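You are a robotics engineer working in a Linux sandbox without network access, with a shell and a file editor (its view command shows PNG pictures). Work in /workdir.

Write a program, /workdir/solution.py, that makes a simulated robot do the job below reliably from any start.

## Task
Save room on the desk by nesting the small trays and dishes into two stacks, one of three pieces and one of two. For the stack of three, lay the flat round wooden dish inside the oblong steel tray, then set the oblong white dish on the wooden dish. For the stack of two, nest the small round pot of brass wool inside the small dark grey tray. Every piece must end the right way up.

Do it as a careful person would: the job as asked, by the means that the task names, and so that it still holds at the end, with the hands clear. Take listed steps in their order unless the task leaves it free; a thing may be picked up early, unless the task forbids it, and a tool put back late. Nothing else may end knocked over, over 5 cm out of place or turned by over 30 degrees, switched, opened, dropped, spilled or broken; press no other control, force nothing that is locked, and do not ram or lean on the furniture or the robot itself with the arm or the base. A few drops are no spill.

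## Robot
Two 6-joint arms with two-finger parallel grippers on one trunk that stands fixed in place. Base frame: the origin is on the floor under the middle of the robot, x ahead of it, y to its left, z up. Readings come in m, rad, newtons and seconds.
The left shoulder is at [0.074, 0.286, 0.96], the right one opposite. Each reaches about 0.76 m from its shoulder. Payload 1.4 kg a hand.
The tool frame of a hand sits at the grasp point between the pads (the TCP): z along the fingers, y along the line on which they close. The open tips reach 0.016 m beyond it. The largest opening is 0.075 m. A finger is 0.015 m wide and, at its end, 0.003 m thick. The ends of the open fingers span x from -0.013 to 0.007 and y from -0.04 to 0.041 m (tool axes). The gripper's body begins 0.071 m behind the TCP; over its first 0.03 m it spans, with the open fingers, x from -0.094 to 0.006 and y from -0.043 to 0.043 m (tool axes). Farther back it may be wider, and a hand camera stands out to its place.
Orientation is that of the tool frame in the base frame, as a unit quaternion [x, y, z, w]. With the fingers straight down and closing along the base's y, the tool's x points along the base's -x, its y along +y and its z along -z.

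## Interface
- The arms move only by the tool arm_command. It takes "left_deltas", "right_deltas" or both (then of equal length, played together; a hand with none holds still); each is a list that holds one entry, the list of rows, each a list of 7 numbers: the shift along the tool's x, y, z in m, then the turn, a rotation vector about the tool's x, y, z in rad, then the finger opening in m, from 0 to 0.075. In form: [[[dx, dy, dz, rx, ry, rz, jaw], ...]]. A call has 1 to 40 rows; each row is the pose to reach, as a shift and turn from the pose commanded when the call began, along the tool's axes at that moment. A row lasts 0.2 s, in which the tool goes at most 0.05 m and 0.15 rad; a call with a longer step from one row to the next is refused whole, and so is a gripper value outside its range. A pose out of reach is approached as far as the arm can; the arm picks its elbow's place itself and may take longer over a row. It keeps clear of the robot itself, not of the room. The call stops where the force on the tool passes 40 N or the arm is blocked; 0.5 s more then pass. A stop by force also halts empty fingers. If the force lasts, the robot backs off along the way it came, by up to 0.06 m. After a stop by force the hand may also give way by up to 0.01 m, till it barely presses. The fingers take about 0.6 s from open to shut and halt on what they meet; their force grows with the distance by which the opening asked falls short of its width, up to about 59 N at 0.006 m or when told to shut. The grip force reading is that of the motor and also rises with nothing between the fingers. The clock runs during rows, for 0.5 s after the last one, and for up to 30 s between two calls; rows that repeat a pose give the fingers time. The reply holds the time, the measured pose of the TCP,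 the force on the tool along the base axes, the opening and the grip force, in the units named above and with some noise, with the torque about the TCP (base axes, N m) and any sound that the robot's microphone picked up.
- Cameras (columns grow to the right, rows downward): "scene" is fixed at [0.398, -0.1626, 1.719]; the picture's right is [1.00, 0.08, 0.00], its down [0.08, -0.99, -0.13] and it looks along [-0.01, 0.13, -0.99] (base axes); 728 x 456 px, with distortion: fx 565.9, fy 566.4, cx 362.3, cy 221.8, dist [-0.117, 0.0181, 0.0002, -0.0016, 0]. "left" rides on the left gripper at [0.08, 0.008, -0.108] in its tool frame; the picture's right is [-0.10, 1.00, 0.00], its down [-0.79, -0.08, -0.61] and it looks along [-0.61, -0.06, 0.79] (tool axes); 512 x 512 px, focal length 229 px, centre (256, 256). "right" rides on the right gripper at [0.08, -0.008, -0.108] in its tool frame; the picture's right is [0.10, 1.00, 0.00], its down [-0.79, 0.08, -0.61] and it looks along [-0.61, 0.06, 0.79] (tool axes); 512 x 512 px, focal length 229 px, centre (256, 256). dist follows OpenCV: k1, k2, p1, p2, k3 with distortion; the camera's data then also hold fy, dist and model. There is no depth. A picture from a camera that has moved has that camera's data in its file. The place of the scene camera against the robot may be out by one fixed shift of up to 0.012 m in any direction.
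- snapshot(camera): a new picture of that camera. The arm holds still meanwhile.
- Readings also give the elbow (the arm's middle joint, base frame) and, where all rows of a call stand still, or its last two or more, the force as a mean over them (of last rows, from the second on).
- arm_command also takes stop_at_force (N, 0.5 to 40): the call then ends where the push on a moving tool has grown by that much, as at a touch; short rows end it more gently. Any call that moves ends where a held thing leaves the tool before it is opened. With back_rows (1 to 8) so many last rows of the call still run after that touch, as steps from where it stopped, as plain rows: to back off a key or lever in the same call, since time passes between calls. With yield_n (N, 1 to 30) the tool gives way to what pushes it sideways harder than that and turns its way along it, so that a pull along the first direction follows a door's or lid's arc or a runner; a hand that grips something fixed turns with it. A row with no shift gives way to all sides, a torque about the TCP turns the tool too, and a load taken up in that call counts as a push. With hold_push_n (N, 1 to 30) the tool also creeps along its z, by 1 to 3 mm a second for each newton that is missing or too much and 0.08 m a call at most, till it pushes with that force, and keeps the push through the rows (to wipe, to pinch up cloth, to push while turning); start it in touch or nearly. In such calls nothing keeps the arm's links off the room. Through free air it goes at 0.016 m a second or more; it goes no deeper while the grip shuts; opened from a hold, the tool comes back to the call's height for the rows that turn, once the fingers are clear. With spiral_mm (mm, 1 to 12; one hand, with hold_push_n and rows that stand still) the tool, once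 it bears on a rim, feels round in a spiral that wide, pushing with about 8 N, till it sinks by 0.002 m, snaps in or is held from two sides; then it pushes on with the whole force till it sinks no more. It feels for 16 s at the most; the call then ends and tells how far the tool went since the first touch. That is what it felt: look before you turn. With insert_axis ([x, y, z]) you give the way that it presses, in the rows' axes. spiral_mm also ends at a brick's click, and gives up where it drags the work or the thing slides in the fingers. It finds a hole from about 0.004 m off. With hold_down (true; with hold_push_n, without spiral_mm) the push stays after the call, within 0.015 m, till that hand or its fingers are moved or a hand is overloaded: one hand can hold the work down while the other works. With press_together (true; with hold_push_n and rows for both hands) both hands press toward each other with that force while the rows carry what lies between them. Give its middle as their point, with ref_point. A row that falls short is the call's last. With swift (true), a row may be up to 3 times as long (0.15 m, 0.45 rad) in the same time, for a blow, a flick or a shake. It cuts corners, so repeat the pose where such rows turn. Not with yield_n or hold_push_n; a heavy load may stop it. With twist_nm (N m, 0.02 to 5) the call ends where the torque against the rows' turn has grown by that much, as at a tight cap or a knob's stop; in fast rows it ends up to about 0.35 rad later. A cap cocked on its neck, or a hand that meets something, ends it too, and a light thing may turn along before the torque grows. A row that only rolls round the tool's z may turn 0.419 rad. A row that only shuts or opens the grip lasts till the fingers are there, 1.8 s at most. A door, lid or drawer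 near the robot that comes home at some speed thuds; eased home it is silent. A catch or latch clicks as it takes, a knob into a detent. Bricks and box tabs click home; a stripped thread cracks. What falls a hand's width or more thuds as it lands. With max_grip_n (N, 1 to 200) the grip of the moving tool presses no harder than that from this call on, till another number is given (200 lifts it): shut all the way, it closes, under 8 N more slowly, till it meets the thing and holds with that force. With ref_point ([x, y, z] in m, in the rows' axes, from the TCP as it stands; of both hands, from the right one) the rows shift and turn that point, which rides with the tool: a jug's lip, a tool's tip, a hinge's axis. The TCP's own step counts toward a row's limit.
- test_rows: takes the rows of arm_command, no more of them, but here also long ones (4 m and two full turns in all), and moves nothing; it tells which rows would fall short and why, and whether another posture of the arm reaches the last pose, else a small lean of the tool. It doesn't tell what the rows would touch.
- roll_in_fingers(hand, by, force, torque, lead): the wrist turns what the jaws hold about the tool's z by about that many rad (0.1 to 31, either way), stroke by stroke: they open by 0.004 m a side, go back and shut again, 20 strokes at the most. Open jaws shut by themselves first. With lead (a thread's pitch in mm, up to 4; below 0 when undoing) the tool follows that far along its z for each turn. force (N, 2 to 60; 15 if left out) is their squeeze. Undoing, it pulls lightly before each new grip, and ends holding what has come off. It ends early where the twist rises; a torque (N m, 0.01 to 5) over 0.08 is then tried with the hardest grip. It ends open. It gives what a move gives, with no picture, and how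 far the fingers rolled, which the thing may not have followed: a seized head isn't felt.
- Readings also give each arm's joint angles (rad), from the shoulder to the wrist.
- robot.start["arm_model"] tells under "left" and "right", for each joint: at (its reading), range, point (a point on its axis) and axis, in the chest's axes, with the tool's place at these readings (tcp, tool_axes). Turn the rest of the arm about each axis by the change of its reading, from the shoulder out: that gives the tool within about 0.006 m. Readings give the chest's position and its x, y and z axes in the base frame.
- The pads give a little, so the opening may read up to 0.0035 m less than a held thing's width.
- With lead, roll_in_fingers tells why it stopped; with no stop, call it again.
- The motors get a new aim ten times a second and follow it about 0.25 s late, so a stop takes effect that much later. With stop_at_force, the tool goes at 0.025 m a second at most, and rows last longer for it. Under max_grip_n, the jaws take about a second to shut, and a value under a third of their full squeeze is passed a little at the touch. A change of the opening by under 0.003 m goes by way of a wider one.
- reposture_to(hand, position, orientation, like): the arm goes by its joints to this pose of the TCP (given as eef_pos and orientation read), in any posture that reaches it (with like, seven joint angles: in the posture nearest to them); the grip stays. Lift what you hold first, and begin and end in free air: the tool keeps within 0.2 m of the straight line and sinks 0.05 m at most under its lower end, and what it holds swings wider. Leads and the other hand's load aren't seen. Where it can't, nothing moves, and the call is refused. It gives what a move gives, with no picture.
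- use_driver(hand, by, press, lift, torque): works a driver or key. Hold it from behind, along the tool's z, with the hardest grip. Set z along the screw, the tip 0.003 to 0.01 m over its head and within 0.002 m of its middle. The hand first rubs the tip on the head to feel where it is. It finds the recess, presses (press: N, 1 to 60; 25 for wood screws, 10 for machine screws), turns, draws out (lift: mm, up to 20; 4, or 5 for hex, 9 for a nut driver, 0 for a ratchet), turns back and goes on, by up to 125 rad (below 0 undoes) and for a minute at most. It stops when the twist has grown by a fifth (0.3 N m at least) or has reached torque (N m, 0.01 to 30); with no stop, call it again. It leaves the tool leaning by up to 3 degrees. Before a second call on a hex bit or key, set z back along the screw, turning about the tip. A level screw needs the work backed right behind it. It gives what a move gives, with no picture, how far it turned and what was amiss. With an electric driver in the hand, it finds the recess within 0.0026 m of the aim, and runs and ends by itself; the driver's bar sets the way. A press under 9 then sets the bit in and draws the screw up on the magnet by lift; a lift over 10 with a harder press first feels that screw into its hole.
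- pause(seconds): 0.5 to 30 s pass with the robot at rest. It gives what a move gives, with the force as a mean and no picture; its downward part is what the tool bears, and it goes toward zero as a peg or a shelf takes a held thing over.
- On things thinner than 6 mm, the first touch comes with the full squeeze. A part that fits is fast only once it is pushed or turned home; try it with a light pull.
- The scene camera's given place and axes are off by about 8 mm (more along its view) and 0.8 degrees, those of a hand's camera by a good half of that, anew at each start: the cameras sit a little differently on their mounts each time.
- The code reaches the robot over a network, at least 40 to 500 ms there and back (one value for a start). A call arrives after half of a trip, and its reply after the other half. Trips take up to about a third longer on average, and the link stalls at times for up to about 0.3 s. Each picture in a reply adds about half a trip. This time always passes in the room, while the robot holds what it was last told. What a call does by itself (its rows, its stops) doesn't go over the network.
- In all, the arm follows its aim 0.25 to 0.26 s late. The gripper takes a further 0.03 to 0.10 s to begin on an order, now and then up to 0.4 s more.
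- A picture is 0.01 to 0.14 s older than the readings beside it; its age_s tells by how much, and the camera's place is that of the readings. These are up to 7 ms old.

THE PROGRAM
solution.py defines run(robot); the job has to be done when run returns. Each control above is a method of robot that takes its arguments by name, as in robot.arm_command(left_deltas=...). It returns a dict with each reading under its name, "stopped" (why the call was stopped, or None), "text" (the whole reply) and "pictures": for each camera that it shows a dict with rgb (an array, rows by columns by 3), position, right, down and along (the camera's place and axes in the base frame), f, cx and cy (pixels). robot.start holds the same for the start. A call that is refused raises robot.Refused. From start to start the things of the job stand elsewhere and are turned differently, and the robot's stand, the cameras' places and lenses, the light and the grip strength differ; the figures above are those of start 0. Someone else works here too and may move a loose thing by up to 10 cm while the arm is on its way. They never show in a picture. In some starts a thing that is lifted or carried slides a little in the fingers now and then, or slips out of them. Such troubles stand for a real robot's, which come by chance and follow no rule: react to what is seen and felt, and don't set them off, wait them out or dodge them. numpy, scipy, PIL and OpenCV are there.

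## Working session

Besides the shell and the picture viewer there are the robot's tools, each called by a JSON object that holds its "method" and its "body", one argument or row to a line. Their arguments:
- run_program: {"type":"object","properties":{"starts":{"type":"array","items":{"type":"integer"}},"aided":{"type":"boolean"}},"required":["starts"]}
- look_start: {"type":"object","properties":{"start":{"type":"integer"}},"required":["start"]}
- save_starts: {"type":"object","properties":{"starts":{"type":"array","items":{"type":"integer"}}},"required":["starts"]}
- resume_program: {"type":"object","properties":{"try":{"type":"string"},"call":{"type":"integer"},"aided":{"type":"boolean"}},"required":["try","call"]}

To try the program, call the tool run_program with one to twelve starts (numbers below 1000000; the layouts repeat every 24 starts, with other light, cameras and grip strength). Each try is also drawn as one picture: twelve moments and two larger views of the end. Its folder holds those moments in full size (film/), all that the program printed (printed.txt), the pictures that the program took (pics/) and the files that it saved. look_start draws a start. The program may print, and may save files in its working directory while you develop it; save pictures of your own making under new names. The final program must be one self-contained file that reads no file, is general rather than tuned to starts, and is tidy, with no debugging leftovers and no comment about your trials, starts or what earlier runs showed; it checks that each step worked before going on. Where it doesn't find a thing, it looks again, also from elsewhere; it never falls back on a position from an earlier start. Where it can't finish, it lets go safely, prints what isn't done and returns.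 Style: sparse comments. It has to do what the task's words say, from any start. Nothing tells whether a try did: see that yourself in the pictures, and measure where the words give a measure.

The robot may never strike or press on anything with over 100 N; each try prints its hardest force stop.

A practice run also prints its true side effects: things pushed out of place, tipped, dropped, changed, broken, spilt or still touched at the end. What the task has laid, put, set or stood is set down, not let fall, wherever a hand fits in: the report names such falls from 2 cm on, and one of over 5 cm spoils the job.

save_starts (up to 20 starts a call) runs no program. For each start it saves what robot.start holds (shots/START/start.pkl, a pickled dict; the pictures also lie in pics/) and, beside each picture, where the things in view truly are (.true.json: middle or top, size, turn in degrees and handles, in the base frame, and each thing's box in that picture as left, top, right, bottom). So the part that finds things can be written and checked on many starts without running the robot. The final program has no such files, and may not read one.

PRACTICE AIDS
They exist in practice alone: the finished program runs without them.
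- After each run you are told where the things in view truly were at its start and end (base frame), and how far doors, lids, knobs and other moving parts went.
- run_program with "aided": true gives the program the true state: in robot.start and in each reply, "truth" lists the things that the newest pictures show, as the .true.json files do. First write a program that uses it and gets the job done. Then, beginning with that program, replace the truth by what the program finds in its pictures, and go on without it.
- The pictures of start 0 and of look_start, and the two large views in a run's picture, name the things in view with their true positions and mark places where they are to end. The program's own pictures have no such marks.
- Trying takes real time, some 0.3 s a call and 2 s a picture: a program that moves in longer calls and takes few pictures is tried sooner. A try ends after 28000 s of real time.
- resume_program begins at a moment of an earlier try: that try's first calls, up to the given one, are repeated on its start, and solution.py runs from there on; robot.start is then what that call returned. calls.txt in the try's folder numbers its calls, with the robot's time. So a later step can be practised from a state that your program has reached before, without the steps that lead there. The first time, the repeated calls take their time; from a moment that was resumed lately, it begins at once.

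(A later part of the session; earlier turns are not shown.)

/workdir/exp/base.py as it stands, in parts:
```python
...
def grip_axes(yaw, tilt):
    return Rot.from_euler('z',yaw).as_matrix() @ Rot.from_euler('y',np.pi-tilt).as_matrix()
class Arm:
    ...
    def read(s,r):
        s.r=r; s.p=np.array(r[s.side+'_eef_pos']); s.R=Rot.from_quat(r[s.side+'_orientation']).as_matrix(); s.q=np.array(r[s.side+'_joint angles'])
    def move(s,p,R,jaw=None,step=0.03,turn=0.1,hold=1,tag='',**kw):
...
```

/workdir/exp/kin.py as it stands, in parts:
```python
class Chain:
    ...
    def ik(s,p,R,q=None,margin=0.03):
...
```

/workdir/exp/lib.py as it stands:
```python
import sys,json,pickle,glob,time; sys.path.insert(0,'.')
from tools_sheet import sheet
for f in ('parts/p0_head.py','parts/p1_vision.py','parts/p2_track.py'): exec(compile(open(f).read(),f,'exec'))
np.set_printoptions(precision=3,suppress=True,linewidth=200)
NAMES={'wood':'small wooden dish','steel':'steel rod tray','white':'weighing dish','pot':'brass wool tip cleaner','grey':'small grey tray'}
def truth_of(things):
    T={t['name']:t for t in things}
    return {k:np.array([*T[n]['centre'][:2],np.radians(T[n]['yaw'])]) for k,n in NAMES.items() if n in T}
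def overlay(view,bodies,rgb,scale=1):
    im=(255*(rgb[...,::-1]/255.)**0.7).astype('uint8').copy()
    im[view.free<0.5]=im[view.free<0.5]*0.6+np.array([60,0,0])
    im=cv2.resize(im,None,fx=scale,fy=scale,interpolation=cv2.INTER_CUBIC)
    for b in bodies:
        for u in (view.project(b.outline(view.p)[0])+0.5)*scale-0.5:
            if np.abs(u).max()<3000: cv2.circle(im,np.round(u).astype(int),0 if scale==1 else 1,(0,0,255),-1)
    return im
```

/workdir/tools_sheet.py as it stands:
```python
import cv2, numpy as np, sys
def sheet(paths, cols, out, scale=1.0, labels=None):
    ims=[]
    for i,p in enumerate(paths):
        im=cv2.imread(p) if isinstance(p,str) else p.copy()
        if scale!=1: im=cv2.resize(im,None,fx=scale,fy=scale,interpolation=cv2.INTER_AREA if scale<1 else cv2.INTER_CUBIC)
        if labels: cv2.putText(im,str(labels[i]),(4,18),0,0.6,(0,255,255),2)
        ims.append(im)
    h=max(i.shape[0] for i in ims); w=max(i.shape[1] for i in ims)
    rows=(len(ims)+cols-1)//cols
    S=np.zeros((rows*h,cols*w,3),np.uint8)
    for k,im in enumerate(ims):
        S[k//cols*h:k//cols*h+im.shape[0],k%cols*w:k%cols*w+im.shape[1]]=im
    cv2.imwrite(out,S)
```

{"method": "run_program", "body": {
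  "starts": [0,1]
}}

```text
start 0: the program ran to its end; ended at 64 s after 74 calls; force stops 0; side effects: none; picture: runs/006_start0/film.png
truly, at the start (base frame, m): small wooden dish middle [0.66, -0.237, 0.753], turned 16.0 degrees; steel rod tray middle [0.462, 0.105, 0.76], turned -138.0 degrees; weighing dish middle [0.334, -0.001, 0.757], turned -131.0 degrees; brass wool tip cleaner middle [0.468, -0.173, 0.76], turned -21.0 degrees; small grey tray middle [0.593, -0.11, 0.757], turned -142.0 degrees; rechargeable battery middle [0.141, 0.283, 0.757], turned -45.0 degrees; solder wire reel middle [0.315, 0.322, 0.764], turned -45.0 degrees; rechargeable battery middle [0.177, 0.318, 0.757], turned -45.0 degrees; small copper square middle [0.449, 0.279, 0.764], turned -37.0 degrees; heatproof tile middle [0.449, 0.279, 0.756], turned -45.0 degrees; mobile phone middle [0.633, 0.088, 0.754], turned -52.0 degrees; soldering iron lead middle [0.294, 0.443, 0.757]
truly, at the end (base frame, m): small wooden dish middle [0.66, -0.237, 0.753], turned 16.0 degrees; steel rod tray middle [0.462, 0.105, 0.76], turned -138.0 degrees; weighing dish middle [0.334, -0.001, 0.757], turned -131.0 degrees; brass wool tip cleaner middle [0.468, -0.173, 0.76], turned -21.0 degrees; small grey tray middle [0.593, -0.11, 0.757], turned -142.0 degrees; photos disc middle [0.704, -0.018, 0.756], turned -25.0 degrees; marker pen middle [0.795, -0.11, 0.759], turned 23.0 degrees; photos disc holder middle [0.704, -0.018, 0.754], turned -38.0 degrees; mobile phone middle [0.633, 0.088, 0.754], turned -52.0 degrees; ink pad middle [0.912, -0.149, 0.758], turned -45.0 degrees; rubber stamp middle [0.863, -0.028, 0.789], turned -45.0 degrees; rechargeable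 battery middle [0.141, 0.283, 0.757], turned -45.0 degrees; solder wire reel middle [0.315, 0.322, 0.764], turned -45.0 degrees; short copper rod middle [0.834, -0.438, 0.753], turned -45.0 degrees; short copper rod middle [0.863, -0.41, 0.753], turned -45.0 degrees; short copper rod middle [0.806, -0.467, 0.753], turned -45.0 degrees

start 1: the program ran to its end; ended at 61 s after 74 calls; force stops 0; side effects: none; picture: runs/006_start1/film.png
truly, at the start (base frame, m): small wooden dish middle [0.504, -0.225, 0.753], turned 167.0 degrees; steel rod tray middle [0.486, 0.09, 0.76], turned -139.0 degrees; weighing dish middle [0.296, 0.142, 0.757], turned -5.0 degrees; brass wool tip cleaner middle [0.338, -0.056, 0.76], turned -119.0 degrees; small grey tray middle [0.589, -0.107, 0.757], turned -158.0 degrees; solder wire reel middle [0.315, 0.322, 0.764], turned -45.0 degrees; small copper square middle [0.449, 0.279, 0.764], turned -37.0 degrees; heatproof tile middle [0.449, 0.279, 0.756], turned -45.0 degrees; rechargeable battery middle [0.177, 0.318, 0.757], turned -45.0 degrees; mobile phone middle [0.633, 0.089, 0.754], turned -52.0 degrees; soldering iron lead middle [0.294, 0.443, 0.757]; soldering iron middle [0.468, 0.487, 0.788], turned -45.0 degrees; soldering iron rest middle [0.449, 0.47, 0.772], turned -45.0 degrees
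truly, at the end (base frame, m): small wooden dish middle [0.504, -0.225, 0.753], turned 167.0 degrees; steel rod tray middle [0.486, 0.09, 0.76], turned -139.0 degrees; weighing dish middle [0.296, 0.142, 0.757], turned -5.0 degrees; brass wool tip cleaner middle [0.338, -0.056, 0.76], turned -119.0 degrees; small grey tray middle [0.589, -0.107, 0.757], turned -158.0 degrees; photos disc middle [0.704, -0.017, 0.756], turned -25.0 degrees; marker pen middle [0.796, -0.109, 0.759], turned 23.0 degrees; photos disc holder middle [0.704, -0.017, 0.754], turned -38.0 degrees; solder wire reel middle [0.315, 0.322, 0.764], turned -45.0 degrees; small copper square middle [0.449, 0.279, 0.764], turned -37.0 degrees; heatproof tile middle [0.449, 0.279, 0.756], turned -45.0 degrees; ink pad middle [0.912, -0.148, 0.758], turned -45.0 degrees; mobile phone middle [0.633, 0.089, 0.754], turned -52.0 degrees; rubber stamp middle [0.863, -0.028, 0.789], turned -45.0 degrees; rechargeable battery middle [0.177, 0.318, 0.757], turned -45.0 degrees; short copper rod middle [0.835, -0.438, 0.753], turned -45.0 degrees
```

```bash
cd /workdir; tail -8 runs/006_start0/say.txt | cut -c1-1500; python -c "
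import pickle,numpy as np
np.set_printoptions(precision=1,suppress=True,linewidth=200)
for s in (0,1):
    o=pickle.load(open(f'runs/006_start{s}/hys.pkl','rb'))
    for d,q,qr,p,R,F in o[:35] if s==0 else o[35:]: print('%6.1f'%(d*1000),(q-qr)*1000*np.array([1,1,-1,1,1,1]),F)
    print()
"
```

```text
right_joint angles: [0.182, 0.883, 0.0, 1.129, 0.543, 1.564, -0.014]
right_elbow: [0.2788, -0.2587, 1.1291]
right joints allow a turn about the tool's z of: [2.094, -2.094]
chest position: [0.0, -0.0002, 0.9603]
chest axes: [[1.0, 0.0, 0.0], [0.0, 1.0, 0.0], [0.0, 0.0, 1.0]]
{'stopped': None, 't': 63.3, 'left_eef_pos': [0.2704, 0.0425, 0.9562], 'left_orientation': [0.002, 1.0, 0.0, 0.003], 'left_force': [-1.0, -0.1, -1.6], 'left_wrist_torque': [0.0, 0.02, 0.03], 'left_opening': 0.0751, 'left_finger_force': 0.0, 'left_joint angles': [0.794, 0.344, 0.0, 1.515, 1.278, 1.576, 0.791], 'left_elbow': [0.1369, 0.2223, 1.21], 'right_eef_pos': [0.6181, -0.197, 0.8525], 'right_orientation': [-0.094, 0.953, 0.027, 0.288], 'right_force': [11.4, 2.8, -1.3], 'right_wrist_torque': [0.03, 0.04, -0.05], 'right_opening': 0.075, 'right_finger_force': 0.0, 'right_joint angles': [0.182, 0.883, 0.0, 1.129, 0.543, 1.564, -0.014], 'right_elbow': [0.2788, -0.2587, 1.1291], "right joints allow a turn about the tool's z of": [2.094, -2.094], 'chest position': [0.0, -0.0002, 0.9603], 'chest axes': [[1.0, 0.0, 0.0], [0.0, 1.0, 0.0], [0.0, 0.0, 1.0]], 'pictures': {}}
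{'stopped': None, 'text': 'right hand would fall short: row 2 (row 2: the arm is stretched; short by 0.181 m and 0.0 rad; no clear posture reaches the last pose from here)', 'right hand would fall short': 'row 2 (row 2: the arm is stretched; short by 0.181 m and 0.0 rad; no clear posture reaches the last pose from here)', 'pictures': {}}
{'position': array([ 0.4958, -0.2304,  0.8971]), 'right': array([-0.2749,  0.9598, -0.0563]), 'down': array([0.2948, 0.1399, 0.9453]), 'along': array([ 0.9151,  0.2433, -0.3214]), 'f': 229.0, 'cx': 256.0, 'cy': 256.0, 'age_s': 0.021}
   5.0 [ 3.4  5.4  0.  -1.9  0.4 -0.2] [-5.0, -2.4, -1.4]
  10.0 [ 4.4 10.4  5.   3.1  5.4  2.8] [-1.6, -0.9, 0.1]
  15.0 [ 6.4 12.4  8.   6.1  7.4  7.8] [-4.6, -2.3, -0.8]
  20.0 [ 4.4 15.4 13.   9.1  7.4  4.8] [-4.0, -1.6, 0.2]
  25.0 [ 2.4  8.4  3.  -2.9  3.4  7.8] [-0.4, 0.6, -0.4]
  30.0 [ 5.4 13.4  8.   2.1  8.4  8.8] [0.1, -1.1, -0.5]
  35.0 [ 3.4 18.4 13.   7.1  8.4  3.8] [2.5, 0.0, 0.5]
  40.0 [ 1.4 11.4  4.  -1.9  2.4  6.8] [-6.7, -1.9, -2.3]
  35.0 [-1.6  6.4  0.  -1.9 -0.6  1.8] [-1.9, -1.3, 0.3]
  30.0 [-3.6  1.4 -3.  -2.9 -5.6 -3.2] [2.6, 0.8, 0.5]
  25.0 [-4.6 -3.6 -6.  -4.9 -3.6 -6.2] [3.3, 0.9, 0.7]
  20.0 [ -4.6  -8.6 -11.   -9.9  -8.6  -8.2] [0.5, 0.8, -0.1]
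  15.0 [-4.6 -8.6 -1.  -0.9 -8.6 -4.2] [10.4, 3.9, 0.5]
  10.0 [ -5.6 -15.6  -6.   -5.9 -13.6  -7.2] [4.3, 1.6, -0.9]
   5.0 [ -5.6  -9.6   2.   -1.9  -9.6 -10.2] [11.0, 3.6, 1.3]
   0.0 [ -6.6  -7.6   4.    0.1 -11.6  -7.2] [6.8, 2.5, 0.2]
  -5.0 [ -3.6 -11.6  -1.   -1.9  -5.6 -10.2] [5.7, 1.6, 0.4]
 -10.0 [ -4.6 -10.6  -1.   -0.9  -8.6  -6.2] [2.3, 0.5, 0.7]
 -15.0 [ -6.6 -15.6  -6.   -5.9 -13.6  -8.2] [4.4, 1.1, 1.0]
 -20.0 [ -4.6 -13.6  -4.   -3.9  -6.6  -2.2] [4.2, 0.4, 0.3]
 -25.0 [ -5.6 -15.6  -6.   -7.9 -11.6  -7.2] [-0.8, 0.7, -0.4]
 -30.0 [ -3.6 -13.6  -4.   -5.9  -4.6  -2.2] [4.2, 0.3, -0.3]
 -35.0 [ -5.6 -13.6  -5.   -4.9  -7.6  -7.2] [5.3, 2.5, 1.1]
 -40.0 [ -6.6 -12.6  -3.   -2.9  -9.6  -3.2] [5.6, 1.4, 0.3]
 -30.0 [-0.6 -4.6  7.   7.1 -0.6  4.8] [4.7, 0.4, 2.2]
 -20.0 [ 2.4  5.4 17.  13.1  2.4  4.8] [1.7, -0.1, 0.1]
 -10.0 [ 2.4 11.4 11.   4.1  5.4  2.8] [-9.9, -2.7, -2.6]
   0.0 [ 0.4 14.4 14.   7.1  4.4 -0.2] [-8.1, -1.7, -2.6]
  10.0 [ 1.4  5.4  0.  -1.9  4.4  1.8] [5.0, 0.7, 0.4]
  20.0 [ 0.4 15.4 10.   6.1  3.4  4.8] [-5.3, -0.8, -0.3]
  30.0 [ 2.4 11.4  4.   0.1  3.4  3.8] [1.4, 0.0, 0.6]
  40.0 [ 3.4 11.4  4.  -1.9  8.4  1.8] [-9.9, -3.9, -2.2]
 -40.0 [-3.6 -9.6 -5.  -2.9 -7.6 -1.2] [6.9, 1.8, 0.6]
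  40.0 [-0.6  9.4 -3.  -3.9  6.4  6.8] [-9.4, -3.4, -1.9]
   0.0 [ -8.6 -20.6  -7.   -4.9  -7.6  -5.2] [-1.4, 1.8, -0.8]

   5.0 [-3.1 12.3  5.4 -1.1 -0.9 -2.5] [-12.1, -1.7, -1.5]
  10.0 [ 0.9 17.3 12.4  5.9  2.1  0.5] [-3.7, -1.9, 0.0]
  15.0 [ 3.9 10.3  3.4 -2.1  9.1  5.5] [-5.5, -1.0, 0.4]
  20.0 [ 3.9 13.3  8.4  4.9  9.1  0.5] [-4.3, -1.3, 0.1]
  25.0 [ 1.9 11.3  6.4  1.9  3.1  0.5] [-5.9, -1.9, 0.5]
  30.0 [ 1.9 18.3 11.4  6.9  5.1  1.5] [-0.8, 0.0, 0.9]
  35.0 [ 0.9 16.3  9.4  2.9  4.1  4.5] [-0.5, -0.4, 0.2]
  40.0 [ 4.9 19.3 14.4  7.9  8.1  1.5] [-4.3, -1.2, 0.2]
  35.0 [ 0.9 14.3  9.4  2.9  4.1 -2.5] [-0.8, -1.0, 0.4]
  30.0 [-0.1  9.3  6.4  0.9  3.1 -0.5] [6.4, 2.4, 0.7]
  25.0 [-3.1  6.3  1.4 -0.1 -3.9 -5.5] [8.5, 1.8, 0.4]
  20.0 [-7.1 -0.7 -3.6 -5.1 -6.9 -8.5] [0.2, -0.1, -0.1]
  15.0 [-5.1 -3.7  1.4  1.9 -4.9 -4.5] [9.6, 2.9, -0.3]
  10.0 [-4.1 -8.7 -3.6 -5.1 -6.9 -9.5] [-0.8, 0.9, -0.8]
   5.0 [ -6.1 -13.7  -4.6  -5.1  -9.9  -6.5] [9.1, 2.3, -0.1]
   0.0 [ -6.1 -18.7  -9.6 -10.1 -10.9  -7.5] [5.1, 2.6, -0.1]
  -5.0 [ -4.1 -18.7 -13.6 -15.1  -3.9  -5.5] [6.1, 0.6, -0.6]
 -10.0 [ -5.1 -11.7   2.4  -2.1  -6.9  -3.5] [4.5, 1.8, -0.3]
 -15.0 [ -5.1 -12.7  -0.6  -7.1  -8.9  -5.5] [5.2, 1.2, -0.2]
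 -20.0 [ -3.1 -10.7   4.4  -0.1  -1.9  -4.5] [5.6, 1.6, -0.3]
 -25.0 [ -5.1 -15.7  -0.6  -5.1  -2.9  -6.5] [1.0, 0.3, -1.2]
 -30.0 [ -4.1 -12.7   1.4  -1.1  -4.9  -4.5] [6.0, 1.6, 0.2]
 -35.0 [ -4.1 -17.7  -3.6  -8.1  -7.9  -5.5] [0.2, 0.2, -2.2]
 -40.0 [ -4.1 -15.7  -2.6  -6.1  -7.9  -2.5] [2.2, 1.3, -0.8]
 -30.0 [ 0.9 -5.7  8.4  3.9  1.1  4.5] [2.1, -0.7, 0.2]
 -20.0 [-0.1  3.3 15.4  8.9  4.1  0.5] [-3.3, -0.7, -1.2]
 -10.0 [ 2.9  7.3  2.4 -0.1  8.1 -0.5] [-2.6, -0.2, 0.3]
   0.0 [-1.1 14.3 10.4  7.9  3.1 -0.5] [-6.5, -2.4, -0.4]
  10.0 [ 0.9 15.3 17.4 12.9  0.1  4.5] [-9.6, -2.1, -0.2]
  20.0 [-0.1  9.3  6.4  6.9  7.1  1.5] [-8.8, -2.6, -1.2]
  30.0 [-0.1 12.3  9.4  7.9  3.1  1.5] [-6.1, -2.0, -1.0]
  40.0 [ 2.9 19.3 14.4 12.9  9.1  1.5] [-1.4, -0.8, 0.2]
 -40.0 [ -6.1 -23.7 -13.6  -9.1  -3.9  -5.5] [7.6, 1.6, -1.5]
  40.0 [-1.1 15.3  3.4  2.9  4.1  1.5] [-9.9, -2.2, -0.4]
   0.0 [ -8.1 -17.7   0.4  -1.1  -7.9 -11.5] [-2.8, 0.8, -1.8]
```

```bash
cd /workdir; cat > exp/h1.py <<'EOF'
exec(open('exp/lib.py').read()); Rot=Rotation; exec(open('exp/kin.py').read())
rows=[]
for f in sorted(glob.glob('runs/00[345]_*/log.pkl')):
    D=pickle.load(open(f,'rb')); st=D['start']
    for s in('left','right'):
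        c=Chain(st['arm_model'][s],np.array(st['chest position'])); qp=np.array(st[s+'_joint angles'])[c.k]
        for e in D['log']:
            if e['kind']!='move' or e['side']!=s: continue
            q=np.array(e['r'][s+'_joint angles'])[c.k]; qc=c.ik(e['cp'],e['cR'],q,0)
            if qc is not None and not e['r']['stopped'] and '22' not in f: rows.append((f+s,q,q-qp,qc-q))
            qp=q
Q,DQ,LG=[np.array([r[i] for r in rows]) for i in (1,2,3)]
print(len(rows))
for j in range(6):
    for name,m in (('+',DQ[:,j]>0.03),('-',DQ[:,j]<-0.03),('0',np.abs(DQ[:,j])<0.03)):
        print(j+1,name,m.sum(),'%.1f sd %.1f'%(LG[m,j].mean()*1e3,LG[m,j].std()*1e3),end='   ')
    print()
for k in sorted({r[0] for r in rows}):
    m=np.array([r[0]==k for r in rows])
    if m.sum()>6: print(k[5:],[ (round(1e3*LG[m&(DQ[:,j]>0.03),j].mean()),round(1e3*LG[m&(DQ[:,j]<-0.03),j].mean())) if (m&(DQ[:,j]>0.03)).any() and (m&(DQ[:,j]<-0.03)).any() else None for j in range(6)])
print(c.ax,c.pt,c.lim,c.q0)
EOF
python exp/h1.py
```

```text
214
1 + 38 6.7 sd 22.8   1 - 38 6.4 sd 36.6   1 0 138 -0.3 sd 3.0   
2 + 96 10.2 sd 13.4   2 - 64 -5.5 sd 13.5   2 0 54 7.5 sd 21.2   
3 + 119 0.9 sd 12.7   3 - 74 -7.8 sd 28.5   3 0 21 1.1 sd 15.4   
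4 + 78 4.2 sd 10.5   4 - 113 -3.7 sd 7.4   4 0 23 0.9 sd 6.5   
5 + 21 6.4 sd 3.2   5 - 18 -4.2 sd 6.0   5 0 175 1.3 sd 5.0   
6 + 37 14.9 sd 44.0   6 - 37 -4.2 sd 5.3   6 0 140 -2.1 sd 4.4   
003_start0/log.pklleft [(-2, 1), (11, -2), (5, -2), (0, -6), None, (-13, -2)]
003_start0/log.pklright [(3, -1), (9, -12), (-1, -4), (3, 0), None, (1, -5)]
004_start1/log.pklleft [(8, -3), (8, -7), (5, 5), (-1, -7), (4, -5), (2, 0)]
004_start1/log.pklright [(4, 1), (13, -4), (3, -3), (1, -4), (6, 0), (2, 0)]
004_start16/log.pklleft [(5, -1), (15, -5), (-2, -9), (5, -1), (12, -6), (6, -5)]
004_start16/log.pklright [(3, -1), (18, -6), (-2, -15), (4, -3), (10, 7), (-1, -2)]
004_start2/log.pklleft [(2, -3), (10, -10), (4, 2), (4, -6), (5, -9), (4, -7)]
004_start2/log.pklright [(5, -7), (8, -12), (8, -4), (4, -11), (5, 0), (4, -2)]
004_start4/log.pklleft [(3, -3), (8, -9), (-1, -7), (8, 1), (6, -8), (0, -7)]
004_start4/log.pklright [(1, -3), (11, -3), (-2, -41), (9, -4), (10, -5), (3, -8)]
004_start6/log.pklleft [(0, -3), (14, -4), (-4, -16), (12, 1), (5, -3), (-1, -6)]
004_start6/log.pklright [(-1, 0), (14, -11), (-1, -8), (7, 0), (5, 0), (2, 1)]
005_start0/log.pklleft [(2, -5), (13, 4), (8, -14), (5, -5), (6, -12), (7, -11)]
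005_start0/log.pklright [(42, 79), (-31, 14), (-16, -7), (-4, -1), None, (99, 2)]
[[ 0.     0.     1.   ]
 [-0.219  0.976  0.   ]
 [-0.219  0.976  0.   ]
 [-0.219  0.976  0.   ]
 [-0.976 -0.219  0.   ]
 [-0.002  0.008 -1.   ]] [[ 0.06  -0.3    0.919]
 [ 0.08  -0.296  0.96 ]
 [ 0.118 -0.287  1.221]
 [ 0.363 -0.232  1.196]
 [ 0.402 -0.224  1.122]
 [ 0.363 -0.232  1.087]] [[-2.583  3.019]
 [-1.536  2.059]
 [ 0.035  3.054]
 [-1.536  1.536]
 [ 0.035  3.107]
 [-2.059  2.059]] [0.22  0.151 1.761 1.23  1.563 0.22 ]
```

```bash
cd /workdir; cat > exp/e4.py <<'EOF'
def run(robot):
    A=Arm(robot,'right'); c=Chain(robot.start['arm_model']['right'],np.array(robot.start['chest position']))
    out=[]
    p,R=np.array([0.58,-0.3,0.86]),grip_axes(0,0.4)
    A.move(p+[0,0,0.05],R); A.move(p,R)
    for ax in range(3):
        for d in list(np.arange(1,9))+list(8-np.arange(1,17))+[-4,0]:
            t=p+np.eye(3)[ax]*d*0.001*(2 if ax==2 else 1)
            A.move(t,R,hold=0); out.append((ax,t-p,A.p-p,c.ik(t,R,A.q[c.k])-A.q[c.k]))
    for k in range(4):
        A.move(p+[0,0,0.04],R)
        for z in ([0.0] if k<2 else [0.015,0.005,0]):
            t=p+[0,0,z]; A.move(t,R,hold=0,step=0.01); out.append((3,t-p,A.p-p,c.ik(t,R,A.q[c.k])-A.q[c.k]))
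    pickle.dump(out,open('hys.pkl','wb'))
EOF
cat exp/base.py exp/kin.py exp/e4.py > solution.py
```

```text
(no output)
```

{"method": "run_program", "body": {
  "starts": [0],
  "aided": true
}}

```text
start 0: the program ran to its end; ended at 82 s after 92 calls; force stops 0; side effects: none; picture: runs/007_start0/film.png
truly, at the start (base frame, m): small wooden dish middle [0.66, -0.237, 0.753], turned 16.0 degrees; steel rod tray middle [0.462, 0.105, 0.76], turned -138.0 degrees; weighing dish middle [0.334, -0.001, 0.757], turned -131.0 degrees; brass wool tip cleaner middle [0.468, -0.173, 0.76], turned -21.0 degrees; small grey tray middle [0.593, -0.11, 0.757], turned -142.0 degrees; rechargeable battery middle [0.141, 0.283, 0.757], turned -45.0 degrees; solder wire reel middle [0.315, 0.322, 0.764], turned -45.0 degrees; rechargeable battery middle [0.177, 0.318, 0.757], turned -45.0 degrees; small copper square middle [0.449, 0.279, 0.764], turned -37.0 degrees; heatproof tile middle [0.449, 0.279, 0.756], turned -45.0 degrees; mobile phone middle [0.633, 0.088, 0.754], turned -52.0 degrees; soldering iron lead middle [0.294, 0.443, 0.757]
truly, at the end (base frame, m): small wooden dish middle [0.66, -0.237, 0.753], turned 16.0 degrees; steel rod tray middle [0.462, 0.105, 0.76], turned -138.0 degrees; weighing dish middle [0.334, -0.001, 0.757], turned -131.0 degrees; brass wool tip cleaner middle [0.468, -0.173, 0.76], turned -21.0 degrees; small grey tray middle [0.593, -0.11, 0.757], turned -142.0 degrees; short copper rod middle [0.778, -0.495, 0.753], turned -45.0 degrees; short copper rod middle [0.806, -0.467, 0.753], turned -45.0 degrees; short copper rod middle [0.834, -0.438, 0.753], turned -45.0 degrees; marker pen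 middle [0.795, -0.11, 0.759], turned 23.0 degrees; short copper rod middle [0.863, -0.41, 0.753], turned -45.0 degrees; photos disc middle [0.704, -0.018, 0.756], turned -25.0 degrees; photos disc holder middle [0.704, -0.018, 0.754], turned -38.0 degrees; rechargeable battery middle [0.141, 0.283, 0.757], turned -45.0 degrees; solder wire reel middle [0.315, 0.322, 0.764], turned -45.0 degrees; rechargeable battery middle [0.177, 0.318, 0.757], turned -45.0 degrees; small copper square middle [0.449, 0.279, 0.764], turned -37.0 degrees
```

```bash
cd /workdir; python -c "
import pickle,numpy as np,glob
np.set_printoptions(precision=1,suppress=True,linewidth=200)
o=pickle.load(open(sorted(glob.glob('runs/*/hys.pkl'))[-1],'rb'))
for ax in range(3):
    x=[e for e in o if e[0]==ax]
    print('cmd',*['%5.1f'%(e[1][ax]*1e3) for e in x])
    for k in range(3): print('xyz'[k],' ',*['%5.1f'%(e[2][k]*1e3) for e in x])
for e in o:
    if e[0]==3: print(e[1]*1e3,e[2]*1e3,e[3]*1e3)
"
```

```text
cmd   1.0   2.0   3.0   4.0   5.0   6.0   7.0   8.0   7.0   6.0   5.0   4.0   3.0   2.0   1.0   0.0  -1.0  -2.0  -3.0  -4.0  -5.0  -6.0  -7.0  -8.0  -4.0   0.0
x     2.7   2.2   2.1   2.9   4.3   5.4   6.6   8.1   8.1   8.0   6.3   4.9   1.6   0.3  -1.1  -1.1  -1.9  -3.6  -4.1  -4.6  -6.9  -6.9  -8.7  -9.1  -7.1   0.2
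y     0.7   1.0   0.4   0.0   0.6   0.6   0.6   0.6   0.5   0.4   0.4   0.4   0.5   0.6   0.4   0.4   0.4   0.6   0.3   0.3   0.8   0.8   0.6   0.4   0.5  -0.1
z     7.7   4.8   4.8   3.7   4.2   3.6   3.6   3.8   3.8   3.9   1.7   0.1  -4.8  -6.0  -6.9  -6.9  -6.7  -6.9  -6.5  -6.3  -6.6  -6.6  -7.1  -6.4  -4.2   3.6
cmd   1.0   2.0   3.0   4.0   5.0   6.0   7.0   8.0   7.0   6.0   5.0   4.0   3.0   2.0   1.0   0.0  -1.0  -2.0  -3.0  -4.0  -5.0  -6.0  -7.0  -8.0  -4.0   0.0
x     0.2   0.3   0.4   0.4   0.5   0.4   0.6   0.7   0.9   0.9   0.7   0.7   0.8   0.8   0.7   0.7   0.7   0.6   0.9   0.7   0.9   0.8   0.9   0.8   1.1   0.9
y     1.0   2.0   1.6   2.5   3.3   4.4   5.5   7.0   6.9   6.6   6.4   5.3   4.5   4.1   3.0   1.4   1.1  -0.4  -1.5  -2.5  -3.6  -4.7  -6.0  -6.1  -4.3  -2.5
z     4.1   4.0   3.9   3.9   4.0   3.8   4.0   4.1   4.2   4.3   4.2   4.1   4.1   4.0   4.0   3.9   3.9   4.2   3.9   3.9   3.9   3.8   3.7   3.8   3.6   3.8
cmd   2.0   4.0   6.0   8.0  10.0  12.0  14.0  16.0  14.0  12.0  10.0   8.0   6.0   4.0   2.0   0.0  -2.0  -4.0  -6.0  -8.0 -10.0 -12.0 -14.0 -16.0  -8.0   0.0
x     0.5  -0.3  -0.2  -0.1  -0.9   0.2  -0.6  -1.7  -1.0   0.0   0.2   0.8  -0.2   0.2   1.7   0.6   0.5   0.6   1.2   1.8   1.3   1.2   1.1   1.2  -1.7  -1.8
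y    -2.4  -2.5  -2.3  -2.3  -2.4  -1.8  -1.6  -1.6  -1.6  -1.5  -1.5  -1.9  -1.6  -1.4  -1.5  -1.5  -1.2  -1.4  -1.5  -1.4  -1.4  -1.2  -1.4  -1.1  -1.0  -1.1
z     3.7   4.5   6.1   7.4   7.4  10.9  11.0  11.4  12.4  12.7  11.7  11.2   8.7   8.2   7.4   4.9   3.6   3.1   1.4   0.7  -0.9  -2.9  -4.8  -7.3  -7.4  -1.9
[0. 0. 0.] [ 1.6 -1.   6. ] [ 0.5 10.6  6.2 -4.3 -3.   2.3]
[0. 0. 0.] [ 1.1 -0.9  5.7] [ 0.5 10.6  4.2 -4.3 -3.   2.3]
[ 0.  0. 15.] [ 0.9 -0.8 17.8] [ 0.5 -0.2 12.  -9.2 -3.   2.3]
[0. 0. 5.] [ 1.2 -0.9 10.6] [ 0.5  5.3 11.  -9.8 -3.   2.3]
[0. 0. 0.] [ 1.7 -0.5  6. ] [ 0.5 10.5  4.2 -1.3 -5.   0.3]
[ 0.  0. 15.] [ 0.5 -1.5 16.1] [ 2.5  1.7  2.3 -2.5 -3.   0.3]
[0. 0. 5.] [ 0.7 -1.5  9. ] [ 2.5  7.2  4.2 -3.  -3.   2.3]
[0. 0. 0.] [ 0.9 -1.3  5.8] [ 2.5 10.6  4.2 -4.3 -3.   0.3]
```

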